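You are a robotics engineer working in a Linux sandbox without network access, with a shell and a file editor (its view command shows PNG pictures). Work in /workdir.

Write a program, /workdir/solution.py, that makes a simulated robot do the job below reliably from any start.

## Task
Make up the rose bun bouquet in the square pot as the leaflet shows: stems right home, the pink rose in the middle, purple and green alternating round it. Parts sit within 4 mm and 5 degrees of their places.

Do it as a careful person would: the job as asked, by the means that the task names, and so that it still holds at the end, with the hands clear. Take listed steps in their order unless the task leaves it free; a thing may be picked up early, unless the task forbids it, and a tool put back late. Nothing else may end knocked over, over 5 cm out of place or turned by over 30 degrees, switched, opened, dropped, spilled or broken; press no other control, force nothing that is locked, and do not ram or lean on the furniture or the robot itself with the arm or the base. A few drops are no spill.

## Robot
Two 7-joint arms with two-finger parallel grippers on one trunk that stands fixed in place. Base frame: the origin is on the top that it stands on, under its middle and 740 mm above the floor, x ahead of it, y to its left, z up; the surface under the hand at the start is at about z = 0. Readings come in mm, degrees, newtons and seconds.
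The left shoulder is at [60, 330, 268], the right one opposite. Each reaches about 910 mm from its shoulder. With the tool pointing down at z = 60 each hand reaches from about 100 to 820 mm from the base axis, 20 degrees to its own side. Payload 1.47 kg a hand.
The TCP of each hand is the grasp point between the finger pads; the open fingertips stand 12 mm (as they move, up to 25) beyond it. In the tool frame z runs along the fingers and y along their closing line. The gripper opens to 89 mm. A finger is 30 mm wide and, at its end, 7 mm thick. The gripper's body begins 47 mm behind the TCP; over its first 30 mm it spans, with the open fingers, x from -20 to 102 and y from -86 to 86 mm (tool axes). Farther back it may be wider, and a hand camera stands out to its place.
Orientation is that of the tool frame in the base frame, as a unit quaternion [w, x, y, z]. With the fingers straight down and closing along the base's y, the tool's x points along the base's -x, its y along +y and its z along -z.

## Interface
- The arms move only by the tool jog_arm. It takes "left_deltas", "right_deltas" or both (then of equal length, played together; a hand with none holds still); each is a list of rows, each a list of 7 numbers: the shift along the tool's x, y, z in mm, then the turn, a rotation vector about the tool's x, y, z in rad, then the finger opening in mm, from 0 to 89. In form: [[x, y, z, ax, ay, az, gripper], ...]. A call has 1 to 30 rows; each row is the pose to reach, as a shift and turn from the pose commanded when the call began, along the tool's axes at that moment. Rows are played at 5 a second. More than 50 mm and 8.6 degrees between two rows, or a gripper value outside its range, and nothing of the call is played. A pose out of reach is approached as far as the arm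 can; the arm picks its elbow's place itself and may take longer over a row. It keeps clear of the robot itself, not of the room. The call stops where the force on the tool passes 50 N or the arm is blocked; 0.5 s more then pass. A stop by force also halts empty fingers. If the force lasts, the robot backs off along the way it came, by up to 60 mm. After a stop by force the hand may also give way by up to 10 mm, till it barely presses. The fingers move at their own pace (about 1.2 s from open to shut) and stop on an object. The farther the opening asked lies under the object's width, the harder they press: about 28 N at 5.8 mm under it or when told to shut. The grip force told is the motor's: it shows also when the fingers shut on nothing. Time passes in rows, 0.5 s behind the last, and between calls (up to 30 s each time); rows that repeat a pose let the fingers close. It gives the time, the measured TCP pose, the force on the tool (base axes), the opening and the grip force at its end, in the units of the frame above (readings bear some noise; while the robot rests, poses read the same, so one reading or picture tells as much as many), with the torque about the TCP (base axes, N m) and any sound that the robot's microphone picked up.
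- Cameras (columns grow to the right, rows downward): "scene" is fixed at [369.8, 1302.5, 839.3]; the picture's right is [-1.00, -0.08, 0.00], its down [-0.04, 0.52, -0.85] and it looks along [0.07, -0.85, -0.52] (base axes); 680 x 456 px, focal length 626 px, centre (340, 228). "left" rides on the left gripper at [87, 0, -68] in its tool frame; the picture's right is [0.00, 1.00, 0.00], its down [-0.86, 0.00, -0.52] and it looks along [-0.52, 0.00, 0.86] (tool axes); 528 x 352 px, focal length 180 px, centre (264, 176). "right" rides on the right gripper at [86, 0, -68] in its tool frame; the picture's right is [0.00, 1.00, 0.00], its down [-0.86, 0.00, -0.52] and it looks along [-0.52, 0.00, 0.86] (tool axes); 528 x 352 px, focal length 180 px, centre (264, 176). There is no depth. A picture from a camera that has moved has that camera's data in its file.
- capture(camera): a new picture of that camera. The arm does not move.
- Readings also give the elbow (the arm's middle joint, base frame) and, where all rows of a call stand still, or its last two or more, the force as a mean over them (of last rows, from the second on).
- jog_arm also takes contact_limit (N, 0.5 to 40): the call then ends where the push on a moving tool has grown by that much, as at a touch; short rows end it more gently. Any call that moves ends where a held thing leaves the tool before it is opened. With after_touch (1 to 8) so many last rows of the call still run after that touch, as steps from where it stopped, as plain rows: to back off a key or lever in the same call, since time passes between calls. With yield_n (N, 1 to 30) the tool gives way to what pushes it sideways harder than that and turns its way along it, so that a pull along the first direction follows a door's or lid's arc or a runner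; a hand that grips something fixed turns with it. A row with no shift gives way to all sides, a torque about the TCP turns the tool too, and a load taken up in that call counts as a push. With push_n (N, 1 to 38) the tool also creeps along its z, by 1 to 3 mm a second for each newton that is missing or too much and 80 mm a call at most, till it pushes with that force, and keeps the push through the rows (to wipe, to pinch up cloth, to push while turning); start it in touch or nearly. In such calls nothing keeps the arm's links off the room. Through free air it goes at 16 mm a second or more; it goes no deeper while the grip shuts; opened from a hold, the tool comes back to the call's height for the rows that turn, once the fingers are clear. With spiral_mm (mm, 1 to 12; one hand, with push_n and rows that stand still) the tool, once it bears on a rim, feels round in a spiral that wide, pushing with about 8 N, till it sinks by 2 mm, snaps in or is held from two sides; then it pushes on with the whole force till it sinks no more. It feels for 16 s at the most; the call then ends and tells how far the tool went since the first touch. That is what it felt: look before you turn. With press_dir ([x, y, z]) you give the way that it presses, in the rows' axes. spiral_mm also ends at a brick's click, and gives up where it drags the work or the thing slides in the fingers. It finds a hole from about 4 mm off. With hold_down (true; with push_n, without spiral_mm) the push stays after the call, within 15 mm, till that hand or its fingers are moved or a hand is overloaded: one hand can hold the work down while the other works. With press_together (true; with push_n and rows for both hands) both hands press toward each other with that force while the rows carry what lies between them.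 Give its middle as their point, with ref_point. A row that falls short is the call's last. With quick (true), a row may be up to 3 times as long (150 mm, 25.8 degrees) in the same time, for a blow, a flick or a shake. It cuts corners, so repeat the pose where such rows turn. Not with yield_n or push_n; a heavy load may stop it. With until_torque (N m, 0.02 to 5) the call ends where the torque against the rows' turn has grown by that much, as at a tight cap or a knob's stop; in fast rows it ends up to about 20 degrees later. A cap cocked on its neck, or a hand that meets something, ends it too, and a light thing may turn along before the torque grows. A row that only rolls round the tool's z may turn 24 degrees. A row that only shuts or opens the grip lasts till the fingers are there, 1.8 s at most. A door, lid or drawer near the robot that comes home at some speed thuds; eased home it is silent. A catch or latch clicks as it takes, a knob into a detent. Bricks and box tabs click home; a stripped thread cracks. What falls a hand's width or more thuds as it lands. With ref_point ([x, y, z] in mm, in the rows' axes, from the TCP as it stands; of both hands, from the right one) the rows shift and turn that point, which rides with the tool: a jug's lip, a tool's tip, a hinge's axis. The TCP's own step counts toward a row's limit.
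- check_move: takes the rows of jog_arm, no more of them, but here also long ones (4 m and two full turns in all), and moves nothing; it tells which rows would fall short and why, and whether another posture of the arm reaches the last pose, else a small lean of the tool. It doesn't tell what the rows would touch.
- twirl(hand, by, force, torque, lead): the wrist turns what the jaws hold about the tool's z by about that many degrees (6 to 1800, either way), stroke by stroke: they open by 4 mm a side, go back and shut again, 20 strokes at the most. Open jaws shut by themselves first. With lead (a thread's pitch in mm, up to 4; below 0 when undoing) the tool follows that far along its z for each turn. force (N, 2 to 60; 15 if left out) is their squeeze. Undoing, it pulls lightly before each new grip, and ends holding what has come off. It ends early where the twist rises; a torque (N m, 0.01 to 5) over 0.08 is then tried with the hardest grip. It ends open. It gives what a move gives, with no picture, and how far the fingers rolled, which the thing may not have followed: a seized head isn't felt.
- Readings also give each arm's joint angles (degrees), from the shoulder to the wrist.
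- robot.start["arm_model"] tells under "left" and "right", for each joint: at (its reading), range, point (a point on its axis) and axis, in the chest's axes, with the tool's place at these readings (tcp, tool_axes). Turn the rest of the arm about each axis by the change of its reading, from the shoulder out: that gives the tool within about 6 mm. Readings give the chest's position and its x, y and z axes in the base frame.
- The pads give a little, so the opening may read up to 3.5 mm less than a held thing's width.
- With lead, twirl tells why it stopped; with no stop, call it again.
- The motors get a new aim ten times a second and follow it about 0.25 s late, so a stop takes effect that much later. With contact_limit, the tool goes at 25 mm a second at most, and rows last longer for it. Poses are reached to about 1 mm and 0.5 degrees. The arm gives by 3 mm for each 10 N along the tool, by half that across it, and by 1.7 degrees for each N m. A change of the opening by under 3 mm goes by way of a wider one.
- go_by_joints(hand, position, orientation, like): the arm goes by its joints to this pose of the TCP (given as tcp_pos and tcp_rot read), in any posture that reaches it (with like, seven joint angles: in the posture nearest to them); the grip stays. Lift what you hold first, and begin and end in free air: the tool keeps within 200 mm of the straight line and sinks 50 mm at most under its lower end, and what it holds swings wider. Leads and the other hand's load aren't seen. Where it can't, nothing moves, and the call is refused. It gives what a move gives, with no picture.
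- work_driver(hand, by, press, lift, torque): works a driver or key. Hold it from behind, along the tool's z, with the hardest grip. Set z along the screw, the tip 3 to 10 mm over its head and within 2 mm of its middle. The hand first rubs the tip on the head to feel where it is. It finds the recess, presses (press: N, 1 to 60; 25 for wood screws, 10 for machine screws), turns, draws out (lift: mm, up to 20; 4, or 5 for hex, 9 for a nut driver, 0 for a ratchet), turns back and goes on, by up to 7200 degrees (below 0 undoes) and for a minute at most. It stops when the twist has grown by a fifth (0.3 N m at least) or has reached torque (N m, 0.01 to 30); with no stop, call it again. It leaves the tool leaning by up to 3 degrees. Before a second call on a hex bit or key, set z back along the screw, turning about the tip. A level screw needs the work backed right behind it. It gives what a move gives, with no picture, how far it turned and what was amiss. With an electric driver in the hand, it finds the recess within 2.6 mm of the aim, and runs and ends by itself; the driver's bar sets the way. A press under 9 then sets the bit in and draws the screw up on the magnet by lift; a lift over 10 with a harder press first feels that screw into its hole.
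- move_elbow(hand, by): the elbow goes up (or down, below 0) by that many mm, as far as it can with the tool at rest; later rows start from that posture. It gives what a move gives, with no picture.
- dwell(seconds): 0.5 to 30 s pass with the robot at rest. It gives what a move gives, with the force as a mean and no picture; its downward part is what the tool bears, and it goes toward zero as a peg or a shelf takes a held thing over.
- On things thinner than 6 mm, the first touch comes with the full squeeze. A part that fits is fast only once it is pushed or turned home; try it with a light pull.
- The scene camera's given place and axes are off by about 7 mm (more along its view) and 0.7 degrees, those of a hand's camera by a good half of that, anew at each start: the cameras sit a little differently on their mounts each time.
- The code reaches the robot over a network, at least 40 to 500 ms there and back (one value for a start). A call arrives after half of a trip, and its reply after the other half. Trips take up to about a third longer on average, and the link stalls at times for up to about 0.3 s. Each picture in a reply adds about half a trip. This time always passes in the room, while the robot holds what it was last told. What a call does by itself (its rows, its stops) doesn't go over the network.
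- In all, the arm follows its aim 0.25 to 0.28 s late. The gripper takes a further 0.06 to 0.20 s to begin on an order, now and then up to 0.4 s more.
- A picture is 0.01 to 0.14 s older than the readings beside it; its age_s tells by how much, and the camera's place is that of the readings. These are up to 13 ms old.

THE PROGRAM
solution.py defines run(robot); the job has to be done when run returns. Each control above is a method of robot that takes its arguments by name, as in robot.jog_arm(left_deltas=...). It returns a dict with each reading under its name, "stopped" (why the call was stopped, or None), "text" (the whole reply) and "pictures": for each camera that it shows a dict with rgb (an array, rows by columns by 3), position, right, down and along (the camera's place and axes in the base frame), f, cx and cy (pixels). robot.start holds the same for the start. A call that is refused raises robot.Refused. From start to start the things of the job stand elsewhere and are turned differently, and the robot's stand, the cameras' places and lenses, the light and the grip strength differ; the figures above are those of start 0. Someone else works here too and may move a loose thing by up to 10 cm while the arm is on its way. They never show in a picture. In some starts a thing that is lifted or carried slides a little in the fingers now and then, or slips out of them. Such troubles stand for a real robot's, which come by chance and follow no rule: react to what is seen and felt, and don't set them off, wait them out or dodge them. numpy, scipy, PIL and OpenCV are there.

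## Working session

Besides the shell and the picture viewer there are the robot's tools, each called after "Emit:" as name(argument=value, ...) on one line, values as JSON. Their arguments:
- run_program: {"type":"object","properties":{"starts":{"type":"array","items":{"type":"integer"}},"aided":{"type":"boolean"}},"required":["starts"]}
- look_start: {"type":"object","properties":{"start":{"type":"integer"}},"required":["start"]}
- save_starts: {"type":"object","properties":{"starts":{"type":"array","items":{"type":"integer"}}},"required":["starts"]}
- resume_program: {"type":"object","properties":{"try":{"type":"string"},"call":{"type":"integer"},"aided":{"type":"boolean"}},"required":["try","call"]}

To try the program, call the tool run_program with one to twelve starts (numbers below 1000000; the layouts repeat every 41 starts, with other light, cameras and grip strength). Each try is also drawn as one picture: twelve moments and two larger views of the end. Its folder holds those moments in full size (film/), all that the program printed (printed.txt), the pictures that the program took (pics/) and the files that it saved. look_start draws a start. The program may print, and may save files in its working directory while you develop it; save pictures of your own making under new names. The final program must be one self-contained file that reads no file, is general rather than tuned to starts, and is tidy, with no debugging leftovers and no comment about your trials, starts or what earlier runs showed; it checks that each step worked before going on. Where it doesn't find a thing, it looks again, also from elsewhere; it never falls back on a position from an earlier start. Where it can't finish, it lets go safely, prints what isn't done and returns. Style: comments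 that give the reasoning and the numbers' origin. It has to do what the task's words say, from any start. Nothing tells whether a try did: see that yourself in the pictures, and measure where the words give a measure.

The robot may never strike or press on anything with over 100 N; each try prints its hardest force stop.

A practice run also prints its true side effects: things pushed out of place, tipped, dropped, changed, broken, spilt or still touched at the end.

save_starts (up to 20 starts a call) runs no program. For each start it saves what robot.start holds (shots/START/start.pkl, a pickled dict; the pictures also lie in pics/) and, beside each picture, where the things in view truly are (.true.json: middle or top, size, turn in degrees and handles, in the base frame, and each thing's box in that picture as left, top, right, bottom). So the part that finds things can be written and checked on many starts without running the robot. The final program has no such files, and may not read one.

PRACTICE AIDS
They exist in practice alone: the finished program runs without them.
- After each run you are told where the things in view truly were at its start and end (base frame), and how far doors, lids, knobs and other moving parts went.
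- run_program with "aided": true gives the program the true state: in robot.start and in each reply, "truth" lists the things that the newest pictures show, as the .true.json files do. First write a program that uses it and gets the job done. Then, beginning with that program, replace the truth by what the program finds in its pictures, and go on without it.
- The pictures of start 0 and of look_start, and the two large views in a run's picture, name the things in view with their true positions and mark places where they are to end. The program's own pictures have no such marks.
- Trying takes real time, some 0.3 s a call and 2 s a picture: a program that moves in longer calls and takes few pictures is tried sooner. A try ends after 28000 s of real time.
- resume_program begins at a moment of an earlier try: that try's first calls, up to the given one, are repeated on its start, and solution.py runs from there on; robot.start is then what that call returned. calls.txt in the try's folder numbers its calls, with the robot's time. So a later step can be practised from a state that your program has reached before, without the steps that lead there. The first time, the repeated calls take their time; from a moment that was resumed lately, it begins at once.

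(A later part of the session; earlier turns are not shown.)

```bash
cd /workdir; cat src/f_find.py
```

```text
# ------------------------------------------------------------------ finding the table

FLOOR_DEPTH = 740.0


def batches(count, size):
    """Slices that keep the arrays of a large computation small."""
    return [slice(start, start + size) for start in range(0, count, size)]


def plan_grid(low, high, cell, z=0.0):
    """Points of a level grid, rows along y and columns along x."""
    return np.dstack(np.meshgrid(np.arange(low[0], high[0], cell), np.arange(low[1], high[1], cell), z))


def votes(views, colours, points, blur=0.0, without=(), screen=None):
    """For each point, its mean likeness to the colours in the views that see it.

    Near views count more. Also tells how many views see each point.
    without: convex pieces whose colour is left out; screen: a box that may be in the way.
    """
    flat = points.reshape(-1, 3)
    total = np.zeros((len(flat), len(colours)), np.float32)
    weights, seen = np.zeros((2, len(flat)), np.float32)
    for view in views:
        like = np.dstack([view.like(colour) for colour in colours])
        for piece in without:
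            if view.local(piece)[:, 2].min() > 15:
                fill(like, view.project(piece), 0)
        like = cv2.GaussianBlur(like, (0, 0), blur).reshape(like.shape) if blur else like
        for batch in batches(len(flat), 30000):
            uv, far = view.project(flat[batch]), dist(flat[batch], view.eye)
            sees = sample(view.sight(), uv, cv2.INTER_NEAREST) > far
            if screen:
                sees &= ~screen.hides(flat[batch], view.eye)
            weight = sees * np.minimum(1, (550 / far) ** 2)
            total[batch] += weight[:, None] * sample(like, uv)
            weights[batch] += weight
            seen[batch] += sees
    return [values.reshape(points.shape[:-1]) for values in (*total.T / np.maximum(weights, 1e-6), seen)]


def find_table(views, feet):
    """The table's corners, and a wall along each edge where something plain is seen instead of the floor."""
    grid = plan_grid((-900, -1400), (1600, 1400), 8)
    wood, seen = votes(views, ["wood"], grid)
    labels, _ = ndimage.label(ndimage.binary_opening((wood > 0.5) & (seen >= 2), iterations=2))
    sizes = np.bincount(labels.ravel())
    # Things on the table may cut its picture in pieces; each large piece belongs to it.
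    top = (labels > 0) & (sizes[labels] > 0.1 * sizes[1:].max(initial=0))
    if top.sum() < 2000:
        raise Trouble("the table is not to be seen")
    corners = np.c_[cv2.boxPoints(cv2.minAreaRect(grid[top][:, :2].astype(np.float32))), np.zeros(4)]
    walls = []
    for a, b in zip(corners, np.roll(corners, -1, 0)):
        out = unit((a + b) / 2 - corners.mean(0))
        beyond = np.linspace(a, b, 60)[3:-3, None] + np.arange(40, 300, 20)[:, None] * out
        plain, beside = [], []
        for view in views:
            seen = beyond[view.sees(beyond)]
            plain += list(sample(view.like("plain"), view.project(seen)))
            # The rays that tell most are those that would reach the floor close beside this edge.
            floor = seen + (seen - view.eye) * FLOOR_DEPTH / view.eye[2] - (a + b) / 2
            beside += list((np.abs(floor @ unit(b - a)) < dist(a, b) / 2 + 200) & (floor @ out < 1300))
        plain = np.compress(beside, plain) if sum(beside) >= 50 else plain
        if len(plain) < 50 or np.mean(plain) > 0.06:
            # A wall cannot stand within the 155 mm that a shoulder sweeps.
            walls.append(Convex([-out], [-max(out @ a - 10, (feet @ out).max() + 155)]))
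    return corners, walls


def on_table(corners, points, margin):
    sides = unit(corners[[1, 3]] - corners[0])
    half = dist(corners[[1, 3]], corners[0]) / 2
    return (np.abs((points - corners.mean(0)) @ sides.T) < half - margin).all(-1)


# ------------------------------------------------------------------ finding things on it

def oblong(half_x, half_y, x0=0.0, y0=0.0):
    return lambda x, y: (np.abs(x - x0) < half_x) & (np.abs(y - y0) < half_y)


def border(half_x, half_y, width):
    return lambda x, y: oblong(half_x + width, half_y + width)(x, y) & ~oblong(half_x, half_y)(x, y)


def filled(colour, z, half_x, half_y, weight, width=16):
    return [(colour, z, oblong(half_x, half_y), weight), (colour, z, border(half_x, half_y, width), -weight)]


# How the rectangular things look from above: (colour, height, area, weight of its mean likeness).
POT_LOOK = filled("wood", 80, 50, 50, -1) + [("white", 80, oblong(50, 50), 0.5)]
BOARD_LOOK = filled("wood", 8, *BOARD_HALF[:2], -1) + [("white", 8, oblong(*BOARD_HALF[:2]), 0.5)]


def leaflet_edges(z):
    """At this height, the wood is seen past the card's sides, but not through it."""
    y = z * np.tan(LEAFLET_LEAN) - LEAFLET_HALF[1]
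    return [("wood", z, oblong(9, 4, side * (LEAFLET_HALF[0] + out), y), weight)
            for side in (-1, 1) for out, weight in ((9, 0.3), (-9, -0.6))]


LEAFLET_LOOK = ([("wood", 0, oblong(*LEAFLET_HALF[:2]), -2), ("wood", 0, oblong(210, 10, 0, -106), 1)]
                + [area for z in (20, 70, 120, 170) for area in leaflet_edges(z)])


def locate(views, look, low, high, cell, angles, corners):
    """Where, between low and high, a thing with that look fits: poses 80 mm apart or more, the best first."""
    maps = {}
    for colour, z, _, _ in look:
        if (colour, z) not in maps:
            grid = plan_grid(low - 240, high + 240, cell, z)
            like, seen = votes(views, [colour], grid)
            # What is unseen or off the table speaks neither for a thing nor against it.
            known = (seen > 1) & on_table(corners, grid, 0)
            maps[colour, z] = np.where(known, like, 0.5 * (colour == "wood")).astype(np.float32)
    half = cell * (235 // cell)
    offsets = plan_grid((-half, -half), (half + 1, half + 1), cell)
    inside = ((grid >= low) & (grid <= high))[..., :2].all(2)
    scores = []
    for angle in angles:
        x, y, _ = np.moveaxis(offsets @ turn(angle * UP), 2, 0)
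        kernels = dict.fromkeys(maps, 0)
        for colour, z, area, weight in look:
            kernels[colour, z] += weight * area(x, y) / max(area(x, y).sum(), 1)
        scores.append(sum(cv2.filter2D(maps[key], -1, kernels[key]) for key in maps)[inside])
    places, angle, score = grid[inside] * [1, 1, 0], angles[np.argmax(scores, 0)], np.max(scores, 0)
    while score.max() > -np.inf:
        k = score.argmax()
        yield pose(places[k], turn(angle[k] * UP))
        score[dist(places, places[k]) < 80] = -np.inf


def rectangles(views, look, symmetry, corners):
    """Poses for a thing with that look, the likeliest first: the table is searched coarsely, each find finely."""
    for T in locate(views, look, corners.min(0), corners.max(0), 6, np.radians(range(0, symmetry, 4)), corners):
        angles = np.arctan2(T[1, 0], T[0, 0]) + np.radians(np.arange(-15, 16))
        yield next(locate(views, look, T[:3, 3] - 60, T[:3, 3] + 60, 2, angles, corners))


def find_rack(views, corners):
    """It is of the table's wood; what gives it away is the row of four dark holes in its top."""
    cell = 2
    grid = plan_grid(corners.min(0), corners.max(0), cell, 2 * RACK_HALF[2])
    dark, seen = votes(views, ["dot"], grid)
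    dark *= (seen > 1) & on_table(corners, grid, 0)
    # Unlike a dark line, a hole (8 mm wide) is darker than all that lies 10 mm from it.
    circle = np.abs(np.hypot(*np.mgrid[-5:6, -5:6]) - 5) < 0.6
    spot = dark - ndimage.maximum_filter(dark, footprint=circle)
    peaks = spot == ndimage.maximum_filter(spot, 7)
    holes = grid[peaks][np.argsort(-spot[peaks])[:100]] * [1, 1, 0]
    # Each of the darkest spots is tried as an inner hole, with the row running any way.
    T = (pose(holes)[:, None] @ spins(0.5) @ pose([RACK_PITCH / 2, 0, 0])).reshape(-1, 4, 4)
    row = carry(T, np.outer(np.arange(-1.5, 2) * RACK_PITCH, [1, 0, 0]))
    widened = ndimage.uniform_filter(ndimage.maximum_filter(spot, 3), 3).astype(np.float32)
    depth = sample(widened, (row - grid[0, 0])[..., :2] / cell)
    return T[np.sqrt(depth.clip(0)).sum(1).argmax()]


ROSE_COLOURS = ("green", "purple", "pink")
COLOURS = ("stem",) + ROSE_COLOURS


def colour_cells(views, colours, corners, rack, without=()):
    """The cells of a 10 mm grid over the table, and how full each is of each colour."""
    grid = plan_grid(corners.min(0), corners.max(0), 10)
    cells = np.float32(grid + np.arange(10, 330, 10)[:, None, None, None] * UP)
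    inside = np.broadcast_to(on_table(corners, grid, 0), cells.shape[:3])
    volumes = np.zeros((len(colours) + 1,) + inside.shape, np.float32)
    volumes[:, inside] = votes(views, colours, cells[inside], without=without)
    # The rack is low, but hides what lies close behind it.
    beside = inside & (rack.distance(cells.reshape(-1, 3)).reshape(inside.shape) < 70) & (cells[..., 2] < 45)
    volumes[:, beside] = votes(views, colours, cells[beside], without=without, screen=rack)
    return cells, ndimage.uniform_filter(volumes[:-1] * (volumes[-1] >= 3), (1, 2, 3, 3))


def blobs(cells, volume):
    """Where a colour is densest. First come those that stand alone, unlike the leaves of a plant."""
    peaks = (volume == ndimage.maximum_filter(volume, 5)) & (volume > 0.55)
    alone = volume - ndimage.uniform_filter(volume, 11, mode="nearest")
    places = cells[peaks][np.argsort(-alone[peaks])]
    # A flat peak counts once.
    return places[~np.tril(dist(places[:, None], places) < 25, -1).any(1)]


def directions(n):
    """n directions spread evenly over the sphere."""
    z = np.linspace(1, -1, n)
    return heading(np.arange(n) * np.pi * (3 - 5 ** 0.5)) * np.sqrt(1 - z ** 2)[:, None] + np.outer(z, UP)


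def densest(views, colour, near):
    """The middle of the blob of that colour near a point."""
    steps = np.arange(-28, 29, 4.0)
    cube = near + np.stack(np.meshgrid(steps, steps, steps), -1)
    weight = votes(views, [colour], cube)[0] ** 4 * (dist(cube, near) < 29) * (cube[..., 2] > 0) + 1e-9
    return (cube * weight[..., None]).sum((0, 1, 2)) / weight.sum()


def stalk_guesses(views, blob, rim, known, rack):
    """Likely poses of a stem or holder that has its cup near the blob.

    Its cup and rod must lie on green other than that of the known pieces, and the air round the rod must not.
    """
    low = np.r_[blob[:2] - rim - 20, 0]
    cells = np.moveaxis(np.mgrid[:rim / 2 + 10, :rim / 2 + 10, :(blob[2] + rim) / 4 + 5], 0, -1) * 4 + low
    volume = votes(views, ["stem"], cells, 0.7, known, rack)[0]
    cup = np.vstack([ring(22, 4, 10), ring(16, -5, 5)])
    stalk = np.outer(np.linspace(-28, 22 - rim, 10), UP)
    points = np.vstack([cup, stalk, ring(16, -45, 6), ring(16, -75, 6)])
    weights = np.repeat([1.5 / len(cup), 1 / len(stalk), -0.05], [len(cup), len(stalk), 12])
    shifts = np.mgrid[-4:5, -4:5, -4:5].reshape(3, -1).T * 5.0
    at = blob + shifts[np.linalg.norm(shifts, axis=1) < 21]
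    # The ways to rest: the axis, and between which heights the lower end then is. It stands (on the
    # table or in the rack), stands on its cup, lies, or leans on something.
    ways = [(UP[None], -5, 50), (-UP[None], rim - 5, rim + 13), (spins(3)[:, :3, :3] @ Stem.rests[0][:3, 2], -1, 7),
            (directions(1000), -4, 10), (directions(600), 10, 50)]
    guesses = []
    for axes, lowest, highest in ways:
        end = at[:, None, 2] - (rim - 9) * axes[:, 2]
        k, n = np.nonzero((end > lowest) & (end < highest))
        turned, score = points @ frame(axes).swapaxes(1, 2), np.zeros(len(k))
        for batch in batches(len(k), 3000):
            index = np.rint((at[k[batch], None] + turned[n[batch]] - low) / 4).astype(int)
            score[batch] = volume[tuple(index.clip(0, np.subtract(volume.shape, 1)).T)].T @ weights
        if score.max(initial=0) > 1:
            guesses.append(pose(at[k[score.argmax()]], frame(axes[n[score.argmax()]])) @ pose((9 - rim) * UP))
    return guesses


def turned_by_leaves(views, T):
    """The holder's pose, turned about its axis so that its leaves lie on green."""
    turned = T @ spins(3)[:30]
    return turned[votes(views, ["stem"], carry(turned, Holder.leaf_points))[0].mean(1).argmax()]


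def clutter(cells):
    """Obstacles from heaps of green cells (the plant, the ball of twine), each down to the table."""
    columns, column = np.unique(cells[:, :2], axis=0, return_inverse=True)
    tree = cKDTree(columns)
    count, heap = connected_components(tree.sparse_distance_matrix(tree, 25))
    heap = heap[column.ravel()]
    solids = []
    for points in (cells[heap == k] for k in range(count) if (heap == k).sum() >= 10):
        points = np.unique(np.vstack([points * (1, 1, share) for share in np.linspace(0, 1, 9)]) // 20, axis=0)
        # Thin outer leaves do not fill a cell, so the balls are made larger than the cells.
        solids.append(Balls(np.c_[20 * points + 10, np.full(len(points), 26)]))
    return solids
```

```bash
cd /workdir; cat src/g_stock.py
```

```text
# ------------------------------------------------------------------ what is where

# How far a part may be expected to shift and turn from where it is thought to be: along the base's
# axes if it stands in the room, along the tool's if it is held.
ANY_WAY = (6, 6, 6, 0.2, 0.2, 0.2)
SLIDING = (6, 6, 0.3, 0.005, 0.005, 0.15)
IN_FINGERS = (8, 0.7, 8, 0.05, 0.3, 0.05)
# A part that is where it is thought to be has over half its outline on edges; by chance, a third is.
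GOOD_SHARE = 0.45
# A search through many poses finds some that fit the twine or the plant half round, so it asks for more.
FOUND_SHARE = 0.53
TABLE = Convex([UP], [0])
KIT = {"pot": 1, "holder": 1, "stem": 4, "green rose": 2, "purple rose": 2, "pink rose": 1}


def near(views, part):
    """The nearest views of the part; from further off, a rod is less than two pixels wide."""
    showing = (view for view in views if view.sees(carry(part.T, part.marks)).mean() > 0.3)
    return sorted(showing, key=lambda view: dist(view.eye, part.centre))[:8]


class Stock:
    """The things on the table, as a set of views shows them."""

    def __init__(self, views, corners, feet):
        self.corners, self.parts = corners, []
        leaflet, rack = next(rectangles(views, LEAFLET_LOOK, 360, corners)), find_rack(views, corners)
        self.board = next(rectangles(views, BOARD_LOOK, 180, corners))
        self.rack = Box(rack @ pose(20 * UP), np.add(RACK_HALF, (2, 1, 0)))
        self.fixtures = [leaflet_solid(leaflet, 8), Box(self.board @ pose(4 * UP), BOARD_HALF), self.rack]
        cells, (stem_green, *rose_colours) = colour_cells(views, COLOURS, corners, self.rack)
        cups = [densest(views, "stem", p) for p in self.unexplained(blobs(cells, stem_green)[:20])]
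        if not self.find_bouquet(views, cups + [densest(views, "pink", p) for p in blobs(cells, rose_colours[2])[:3]]):
            self.find_holder(views, cups)
            for T in islice(rectangles(views, POT_LOOK, 90, corners), 6):
                if self.adopt(views, [Pot(T)], SLIDING):
                    break
        self.collect(views, "stem", blobs(cells, stem_green)[:30],
                     lambda p: [Stem(T) for T in stalk_guesses(views, p, STEM_LENGTH, self.pieces(), self.rack)], 0.62)
        for colour, volume in zip(ROSE_COLOURS, rose_colours):
            self.collect(views, colour + " rose", blobs(cells, volume)[:6],
                         lambda p: [Rose(pose(densest(views, colour, p) - Rose.middle * UP), colour)], 0.8)
        cells = cells[colour_cells(views, ["stem"], corners, self.rack, self.pieces())[1][0] > 0.5]
        # What is seen from one side only is smeared along the line of sight; nothing stands where a shoulder sweeps.
        shoulders = [Cylinder(pose(foot), 185, 450, 160) for foot in feet]
        self.fixtures += clutter(cells[gaps_at(cells, self.solids() + shoulders) > 15])

    def named(self, name):
        return [part for part in self.parts if part.name == name]

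    def missing(self):
        return [name for name, count in KIT.items() if len(self.named(name)) < count]

    @property
    def holder(self):
        return next(iter(self.named("holder")), None)

    @property
    def begun(self):
        return bool(self.holder) and self.holder.seat is not None

    def taken(self, seat):
        """The part that is fitted there (a pose in the holder's frame), or None."""
        return next((part for part in self.parts if part.seat is not None
                     and dist(part.seat[:3, 3], seat[:3, 3]) < 10), None)

    def solids(self, *but):
        return self.fixtures + [solid for part in self.parts if part not in but for solid in part.solids()]

    def pieces(self, *but):
        return [piece for part in self.parts if part not in but for piece in part.pieces()]

    def over_board(self, points):
        """How far within the board's edge the points lie, seen from above."""
        return (BOARD_HALF[:2] - np.abs(carry(inverse(self.board), points)[..., :2])).min(-1)

    def fit(self, part, views, slack, axes=np.eye(3), reaches=(10, 6, 3, 2, 2), T=None, held=False):
        """Fit a part to the views, starting from where it is thought to be, or else from T."""
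        alike = [piece for other in self.parts if other is not part and other.colour == part.colour
                 for piece in other.pieces()]
        if part.roughness:
            # A rose is nearly round, and its outline says little about how it is turned.
            slack = np.minimum(slack, (9, 9, 9, 0.03, 0.03, 0.03))
        start = part if T is None else part.moved_to(T)
        return fit(views, start, slack, axes, reaches, alike, [] if held else self.solids(part))

    def rose_credit(self, rose, views):
        """What speaks for a rose's pose besides its outline, in the units of a fit's share.

        It rests on what is under it, and shows its creases where its crown is: they darken about a fifth of that.
        """
        def creases(points, unseen):
            points = carry(rose.T, points)
            dark = [value for view in views for value in sample(view.like("dot"), view.project(
                points[view.sees(points) & (angle_between(view.eye - points, points - rose.centre) < 60 * DEG)]))]
            return min(np.mean(dark), 0.2) if len(dark) >= 15 else unseen

        height = rose.pieces()[0][:, 2].min() - self.floor_under(rose)
        resting = 0.015 * (10 - min(abs(height), 10)) if height < 20 else 0.15
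        return resting + creases(rose.crown, 0.08) - creases(rose.smooth, 0)

    def best_fit(self, guesses, views, slack, reaches):
        """The guess that fits the views best, moved to its fitted pose; None if none fits well.

        The likelier guesses come first, and a later one has to be clearly better.
        """
        best, found = FOUND_SHARE, None
        for part in guesses:
            result = self.fit(part, near(views, part), slack, reaches=reaches)
            # Only what stands in the rack's holes can be partly inside it.
            sunk = clearance(carry_balls(result.T, part.balls)[None], [TABLE] + self.fixtures[1:3])[0] < -5
            if result.share > best and result.seen > 70 and not (sunk and result.T[2, 2] < 0.98):
                best, found = result.share + 0.02, part.moved_to(result.T)
                found.share = result.share
        return found

    def adopt(self, views, guesses, slack):
        found = self.best_fit(guesses, views, slack, (4, 3, 2, 2))
        if found:
            self.parts.append(found)
        return found

    def unexplained(self, points):
        """Those of the points that belong to nothing in stock, as it grows."""
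        return (p for p in points if gaps_at(p[None], self.fixtures[:1])[0] > 0 and
                gaps_at(p[None], [s for part in self.parts for s in part.solids()])[0] > 4)

    def find_holder(self, views, cups):
        """It stands on the table; failing that, it lies or leans anyhow."""
        upright = [pose([*cup[:2], 0]) for cup in cups if abs(cup[2] - HOLDER_TOP + 9) < 15]
        if not self.adopt(views, [Holder(turned_by_leaves(views, T)) for T in upright], SLIDING):
            self.adopt(views, [Holder(turned_by_leaves(views, T)) for cup in cups
                               for T in stalk_guesses(views, cup, HOLDER_TOP, [], self.rack)], ANY_WAY)

    def find_bouquet(self, views, tops):
        """Whether the holder stands in the pot under one of these points; if so, note all that is fitted."""
        best, found = FOUND_SHARE, []
        for top in (top for top in tops if abs(top[2] - POT_FLOOR - HOLDER_TOP) < 22):
            T = turned_by_leaves(views, pose([*top[:2], POT_FLOOR]))
            # The stems' cups, halfway between the leaves, may have been taken for leaves.
            for T in (T, T @ pose(R=turn(45 * DEG * UP))):
                self.assemble(views, T)
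                result = self.fit(self.holder, near(views, self.holder), SLIDING, reaches=(4, 3, 2, 2))
                if result.share > best and result.seen > 70:
                    self.put_at(self.holder, result.T)
                    self.assemble(views, self.holder.T)
                    best, found = result.share, self.parts
        self.parts = found
        return bool(found)

    def assemble(self, views, T):
        """Take stock of a bouquet with its holder at T: which sockets have stems, and which cups roses."""
        def add(part, seat):
            self.parts.append(part)
            self.seat(part, seat)

        self.parts, rose_seats = [], [ON_TOP]
        add(Holder(T), np.eye(4))
        add(Pot(None), inverse(IN_POT))
        for seat in STEM_SEATS:
            # Where no cup is, the leaves behind still colour that place in up to half of the views.
            cup = carry(T @ seat, ring(16, STEM_LENGTH - 7, 8))
            if np.sum(votes(views, COLOURS, cup)[:-1], 0).mean() > 0.66:
                add(Stem(None), seat)
                rose_seats.append(seat @ IN_CUP)
        for seat in rose_seats:
            likeness = np.mean(votes(views, ROSE_COLOURS, carry(T @ seat, ring(8, 24, 6)))[:-1], 1)
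            if likeness.max() > 0.5:
                add(Rose(None, ROSE_COLOURS[likeness.argmax()]), seat)

    def collect(self, views, name, places, guesses, sure):
        """Find the parts of that name at the places, where guesses(place) tells how one might lie.

        Some other thing of their colour may fit passably, so the search goes on till enough of them
        have a sure share, and the best are kept.
        """
        for place in self.unexplained(places):
            if sum(part.share > sure for part in self.named(name)) < KIT[name]:
                self.adopt(views, guesses(place), ANY_WAY)
        for part in sorted(self.named(name), key=lambda part: -part.share)[KIT[name]:]:
            self.parts.remove(part)

    def ready(self, part):
        """Whether it can be taken as it is to go into its place; a rose must stand flat for that.

        A rose's base is 36 mm across; with its middle just off the board, it leans on the edge.
        """
        return not isinstance(part, Rose) or (part.tilt < 20 * DEG and not -24 < self.over_board(part.centre) < 4)

    def floor_under(self, part):
        return 2 * BOARD_HALF[2] * (self.over_board(part.centre) > 0)

    def free_spots(self, part, room):
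        """Places on the table or the board with that much room round them, the roomiest first."""
        spots = plan_grid(self.corners.min(0), self.corners.max(0), 25).reshape(-1, 3)
        on_board = (self.over_board(spots) > 30) & isinstance(part, Rose)
        spots[on_board, 2] = 2 * BOARD_HALF[2]
        solids = MAST + [solid for solid in self.solids(part) if solid is not self.fixtures[1]]
        gap = np.min([gaps_at(spots + z * UP, solids, 160) for z in (20, 80)], 0)
        gap = np.where(on_board, gap, np.minimum(gap, -self.over_board(spots)))
        order = np.argsort(-gap - 200 * on_board)
        return spots[order[(gap[order] > room) & on_table(self.corners, spots[order], 100)]]

    def seat(self, part, seat):
        """Note that the part is fitted, with that pose in the holder's frame."""
        part.seat, part.T = seat, self.holder.T @ seat

    def unseat(self, part, T):
        """Note that the part is loose again, and with it whatever sits on it."""
        if isinstance(part, Holder):
            loose = self.parts
        else:
            loose = [part, self.taken(part.seat @ IN_CUP) if isinstance(part, Stem) else None]
        for other in filter(None, loose):
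            other.seat = None
        part.T = T

    def keep_off(self, part):
        """Someone has moved the part: till it is found, it may be anywhere within 100 mm."""
        height = HOLDER_TOP + 80 if part.seat is not None else carry(part.T, part.marks)[:, 2].max()
        self.fixtures.append(Cylinder(pose(part.centre * [1, 1, 0]), 0, height, 170))

    def put_at(self, part, T):
        """Note a part's pose; the holder takes along what is fitted to it."""
        part.T = T
        if isinstance(part, Stem):
            part.T = pose(T[:3, 3], frame(T[:3, 2]))
        if isinstance(part, (Pot, Holder)) and part.tilt < 2 * DEG:
            floor = POT_FLOOR * (T[2, 3] > POT_FLOOR / 2)
            if abs(T[2, 3] - floor) < 2:
                part.T = pose([*part.centre[:2], floor], frame(UP, T[:3, 0]))
        if isinstance(part, Rose) and part.seat is None and self.ready(part):
            floor = self.floor_under(part)
            if abs(T[2, 3] - floor) < 7:
                part.T = pose([*part.centre[:2], floor])
        if isinstance(part, Holder):
            for other in self.parts:
                if other.seat is not None:
                    self.seat(other, other.seat)
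```

```bash
cd /workdir; cat src/h_hand.py
```

```text
# ------------------------------------------------------------------ moving

# About how far each joint carries the arm's outer parts in a radian, in units of 500 mm; ways are
# checked every 0.03 of these, which is less than the room that is kept round the hand.
SWEEP, CHECK_STEP = np.array([1.3, 1.3, 1, 1, 0.5, 0.5, 0.25]), 0.03


def passable(a, b, free):
    q = np.linspace(a, b, 3 + int(dist(a * SWEEP, b * SWEEP) / CHECK_STEP))[1:-1]
    return free(q[len(q) // 8::6]).all() and free(q).all()


def grow_trees(ends, aims, free, rounds=70, steps=12):
    """A chain of postures between the ends, or None.

    A tree grows from each end, toward random postures and toward the other tree, till they meet.
    """
    nodes, parents = [end[None] for end in ends], [[-1], [-1]]

    def branch(side, k):
        return [] if k < 0 else [nodes[side][k]] + branch(side, parents[side][k])

    for count, side in product(range(rounds), (0, 1)):
        tree, other = cKDTree(nodes[side] * SWEEP), nodes[1 - side]
        # Of the other tree's newest nodes, those that are nearest.
        newest = np.arange(len(other))[-20:]
        joins = newest[np.argsort(tree.query(other[newest] * SWEEP)[0])[:4]]
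        goals = np.vstack([other[joins], aims(16, min(0.3 + 0.03 * count, 1.2))])
        far, start = tree.query(goals * SWEEP)
        share = np.minimum(np.outer(CHECK_STEP / np.maximum(far, 1e-6), np.arange(1, steps + 1)), 1)
        q = nodes[side][start, None] + share[..., None] * (goals - nodes[side][start])[:, None]
        got = np.cumprod(free(q.reshape(-1, 7)).reshape(-1, steps), 1).sum(1)
        for k, join in enumerate(joins):
            if got[k] == steps and passable(q[k, -1], goals[k], free):
                way = branch(side, start[k])[::-1] + branch(1 - side, join)
                return way[::-1] if side else way
        grown = np.flatnonzero(got > 1)
        nodes[side] = np.vstack([nodes[side], q[grown, got[grown] - 1]])
        parents[side] += list(start[grown])
    return None


class Hand:
    """One arm with its gripper and camera."""

    def __init__(self, robot, name, room):
        self.robot, self.name, self.room = robot, name, room
        self.arm = Arm(robot.start, name)
        self.camera = Camera(robot.start["pictures"][name], robot.start[name + "_tcp_pos"])
        self.other = None
        self.part = self.grasp = None  # what it holds, and how
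        self.bias = np.eye(4)  # the pose that this part seems to have, in the frame of the one that it has
        self.shunned = []  # postures that it failed to get to
        self.mishaps = []  # places where it failed to take a part
        self.read(robot.start)
        self.opening = min(self.width, OPEN)

    def read(self, reply):
        w, x, y, z = reply[self.name + "_tcp_rot"]
        self.T = pose(reply[self.name + "_tcp_pos"], Rotation.from_quat([x, y, z, w]).as_matrix())
        self.q = np.radians(reply[self.name + "_joint angles"])
        self.width = reply[self.name + "_width"]
        self.squeeze = reply[self.name + "_finger_force"]
        if self.part:
            self.part.T = self.T @ inverse(self.grasp.T)

    @property
    def load(self):
        """Balls of what it holds, in the tool frame."""
        return carry_balls(inverse(self.grasp.T), self.part.balls) if self.part else np.zeros((0, 4))

    def grips(self, grasp):
        """Whether the fingers bear on something as wide as that grasp takes."""
        return self.squeeze > 3 and abs(self.width - grasp.width) < 3.5

    def look(self):
        picture = self.robot.capture(camera=self.name)["pictures"][self.name]
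        body = [self.arm.balls(self.q)[0, :14], self.other.shape(self.other.q), MAST_BALLS,
                self.arm.column_balls, self.other.arm.column_balls]
        return View(picture, self.camera, self.foreground(), np.vstack(body))

    def blank_view(self):
        """A view that tells what this camera can see past its own fingers and their load."""
        return View(self.robot.start["pictures"][self.name], self.camera, self.foreground())

    def foreground(self):
        load = [carry(inverse(self.grasp.T), piece) for piece in self.part.shape] if self.part else []
        return hand_outline(self.width) + load

    def balls(self):
        return np.vstack([hand_balls(self.width), self.load])

    def shape(self, q):
        """The larger balls of this arm and its hand in a posture."""
        hand = hand_balls(OPEN)
        hand = np.vstack([hand[hand[:, 3] > 6], [(0, y, -5, 22) for y in (-48, 48)]])
        return np.vstack([self.arm.balls(q)[0], carry_balls(self.arm.forward(q)[0], hand)])

    def body(self):
        """This arm as obstacles for the other."""
        return self.arm.column + [Balls(self.shape(self.q) + [0, 0, 0, 12])]

    def shoulder(self):
        """What of this arm cannot make way for the other."""
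        return self.arm.column + [Cylinder(pose(self.arm.foot), 205, 450, 105)]

    def link_clearance(self, q, balls, solids):
        """For postures q: how clear the links are of the solids, and the hand (balls) of its own arm."""
        links, hand = self.arm.balls(q), carry_balls(self.arm.forward(q), balls)
        return np.minimum(clearance(links, solids), self.arm.own_clearance(links, hand))

    def clearances(self, q, balls, solids):
        """For postures q: the clearance of the hand (balls), and that of the links."""
        return clearance(carry_balls(self.arm.forward(q), balls), solids), self.link_clearance(q, balls, solids)

    def obstacles(self, *but):
        return self.room.solids(self.part, *but) + self.other.body()

    def cost(self, q):
        """How little the arm likes postures: those that are awkward, far off, have failed, or tip a heavy load."""
        failed = sum(np.abs(q - bad).max(1) < 0.3 for bad in self.shunned)
        return (self.arm.awkwardness(q) + 0.03 * np.abs(q - self.q).sum(1) + 6 * failed
                + 30 * np.maximum(self.load_tilt(q) - 10 * DEG, 0))

    def load_tilt(self, q):
        """How far a heavy load is tipped in these postures."""
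        if self.part and self.part.heavy:
            return angle_between((self.arm.forward(q) @ inverse(self.grasp.T))[:, :3, 2], UP)
        return np.zeros(len(q))

    def righted(self, q):
        """Postures near q in which the load hangs plumb."""
        T = self.arm.forward(q)
        load = frame(UP, (T @ inverse(self.grasp.T))[:, :3, 0])
        return self.arm.track(pose(T[:, :3, 3], load @ self.grasp.T[:3, :3]), q)[0]

    def jog(self, poses, opening=None, **options):
        """Play the poses as rows. Returns why the call was stopped, or None."""
        if opening is not None:
            self.opening = float(np.clip(opening, 0, OPEN))
        steps = inverse(self.T) @ np.array(poses)
        rows = np.c_[steps[:, :3, 3], turn_of(steps[:, :3, :3]), np.full(len(steps), self.opening)]
        try:
            reply = self.robot.jog_arm(**{self.name + "_deltas": rows.tolist()}, **options)
        except self.robot.Refused as refusal:
            raise Trouble(f"a move of the {self.name} hand was refused: {refusal}")
        self.read(reply)
        return reply["stopped"]

    def line(self, goal, step=25.0, **options):
        """Go straight to the pose. Returns why the call was stopped, or None."""
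        start = self.T
        shift, spin = goal[:3, 3] - start[:3, 3], turn_of(goal[:3, :3] @ start[:3, :3].T)
        n = int(np.clip(np.ceil(max(np.linalg.norm(shift) / step, np.linalg.norm(spin) / 0.1)), 1, 30))
        share = np.arange(1, n + 1)[:, None] / n
        return self.jog(pose(start[:3, 3] + share * shift, turn(share * spin) @ start[:3, :3]), **options)

    def reach(self, goal, step=25.0, **options):
        """Go straight to the pose, and make sure of being there."""
        stopped = self.line(goal, step, **options)
        miss = inverse(goal) @ self.T
        if stopped or np.linalg.norm(miss[:3, 3]) > 5 or np.linalg.norm(turn_of(miss[:3, :3])) > 2.5 * DEG:
            raise Trouble(f"the {self.name} hand fell short ({stopped or 'out of reach'})")

    def grip(self, opening):
        """Move the fingers and wait for them."""
        self.jog([self.T] * 2, opening)

    def press(self, direction, force, **options):
        """Creep that way till the push has that force."""
        self.jog([self.T] * 10, push_n=force, press_dir=(direction @ self.T[:3, :3]).tolist(), **options)

    def free_test(self, ends, solids):
        """A function that tells which postures may be passed through on the way between the two ends."""
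        balls = self.balls()
        tips = self.arm.forward(ends)[:, :3, 3]
        # What the arm seems to touch at either end is reckoned apart, or that would excuse other touches.
        body = np.concatenate([self.arm.balls(ends), carry_balls(self.arm.forward(ends), balls)], 1)
        touched = [solid for solid in solids if clearance(body, [solid]).min() < 3]
        groups = [[solid] for solid in touched] + [[solid for solid in solids if solid not in touched]]

        def room(q, T):
            links, hand = self.arm.balls(q), carry_balls(T, balls)
            return (np.array([clearance(hand, group, 26) for group in groups]),
                    np.array([clearance(links, group, 26) for group in groups] + [self.arm.own_clearance(links, hand)]))

        hand_room, link_room = (gaps[:, None] for gaps in room(ends, self.arm.forward(ends)))
        most_tilt = max(self.load_tilt(ends).max() + 5 * DEG, 22 * DEG)

        def free(q):
            # 25 mm round the hand and 10 round the links, but no more than the ends have while near them.
            T = self.arm.forward(q)
            hand, links = room(q, T)
            away = dist(T[:, None, :3, 3], tips) + 60 * np.abs(q[:, None] - ends).max(2)
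            return ((hand > np.minimum((hand_room - 1.5 + 0.12 * away).min(2), 25)).all(0)
                    & (links > np.minimum((link_room - 3 + 0.03 * away).min(2), 10)).all(0)
                    & (self.load_tilt(q) < most_tilt))

        return free

    def route(self, goal, solids):
        """Postures that lead to the goal by straight moves of the joints, clear of the solids."""
        ends = np.array([self.q, goal])
        free = self.free_test(ends, solids)

        def aims(count, spread):
            # Near the straight way at first. Leaning back lifts the hand and draws it in.
            q = ends[0] + rng.uniform(-0.2, 1.2, (count, 1)).clip(0, 1) * (ends[1] - ends[0])
            q += spread * rng.normal(size=q.shape) * [1, 0.8, 0.5, 0.8, 1, 1, 1]
            q[:, 1] = np.maximum(q[:, 1] - spread * rng.uniform(0, 1, count), -MOST_LEAN)
            q = self.righted(q) if self.part and self.part.heavy else q
            return np.clip(q, self.arm.low + 0.12, self.arm.high - 0.12)

        rng = self.room.rng
        way = ends if passable(*ends, free) else grow_trees(ends, aims, free)
        if way is None:
            raise Hitch(f"no free way for the {self.name} arm")
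        # Cut the corners, from either end.
        for _ in range(2):
            kept = [way[0]]
            while len(way) > 1:
                way = way[next((k for k in range(len(way) - 1, 1, -1) if passable(way[0], way[k], free)), 1):]
                kept.append(way[0])
            way = kept[::-1]
        return way[1:]

    def legs(self, a, b):
        """Split a move of the joints till each leg keeps well within go_by_joints' bounds."""
        tips = self.arm.forward(np.linspace(a, b, 13))[:, :3, 3]
        if (dist(tips, np.linspace(tips[0], tips[-1], 13)).max() < 110
                and tips[:, 2].min() > min(tips[0, 2], tips[-1, 2]) - 30):
            return [b]
        return self.legs(a, (a + b) / 2) + self.legs((a + b) / 2, b)

    def go(self, goal):
        """Bring the arm into the posture by a free way."""
        if np.abs(goal - self.q).max() < 0.3 * DEG:
            return
        try:
            for _ in range(4):
                way = self.route(goal, self.obstacles())
                legs = [leg for a, b in zip([self.q, *way], way) for leg in self.legs(a, b)]
                # The robot has the last word on its elbow; where that ends up elsewhere, the way is planned anew.
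                for leg in legs[:-1]:
                    self.swing(leg)
                    if np.ptp(self.arm.balls(np.array([leg, self.q])), axis=0).max() > 20:
                        break
                else:
                    return self.swing(goal)
            raise Hitch(f"the {self.name} arm does not keep to its way")
        except Hitch:
            self.shunned.append(goal)
            raise

    def swing(self, q, halvings=3):
        """One straight move of the joints; one that is refused as a whole often passes in parts."""
        T = self.arm.forward(q)[0]
        x, y, z, w = Rotation.from_matrix(T[:3, :3]).as_quat().tolist()
        try:
            reply = self.robot.go_by_joints(hand=self.name, position=T[:3, 3].tolist(),
                                            orientation=[w, x, y, z], like=np.degrees(q).tolist())
        except self.robot.Refused as refusal:
            if not halvings:
                raise Hitch(f"a move of the {self.name} arm was refused: {refusal}")
            self.swing((self.q + q) / 2, halvings - 1)
            return self.swing(q, halvings - 1)
        self.read(reply)
        if reply["stopped"]:
            raise Trouble(f"the {self.name} arm was stopped: {reply['stopped']}")

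    def go_to_best(self, q, cost):
        """Go to the cheapest of the postures that is clear and can be got to; tells which, or None."""
        if not len(q):
            return None
        hand, links = self.clearances(q, self.balls(), self.obstacles())
        clear = np.flatnonzero((hand > 25) & (links > 15))
        for k in clear[np.argsort(cost[clear])][:4]:
            try:
                self.go(q[k])
                return k
            except Hitch:
                continue
        return None
```

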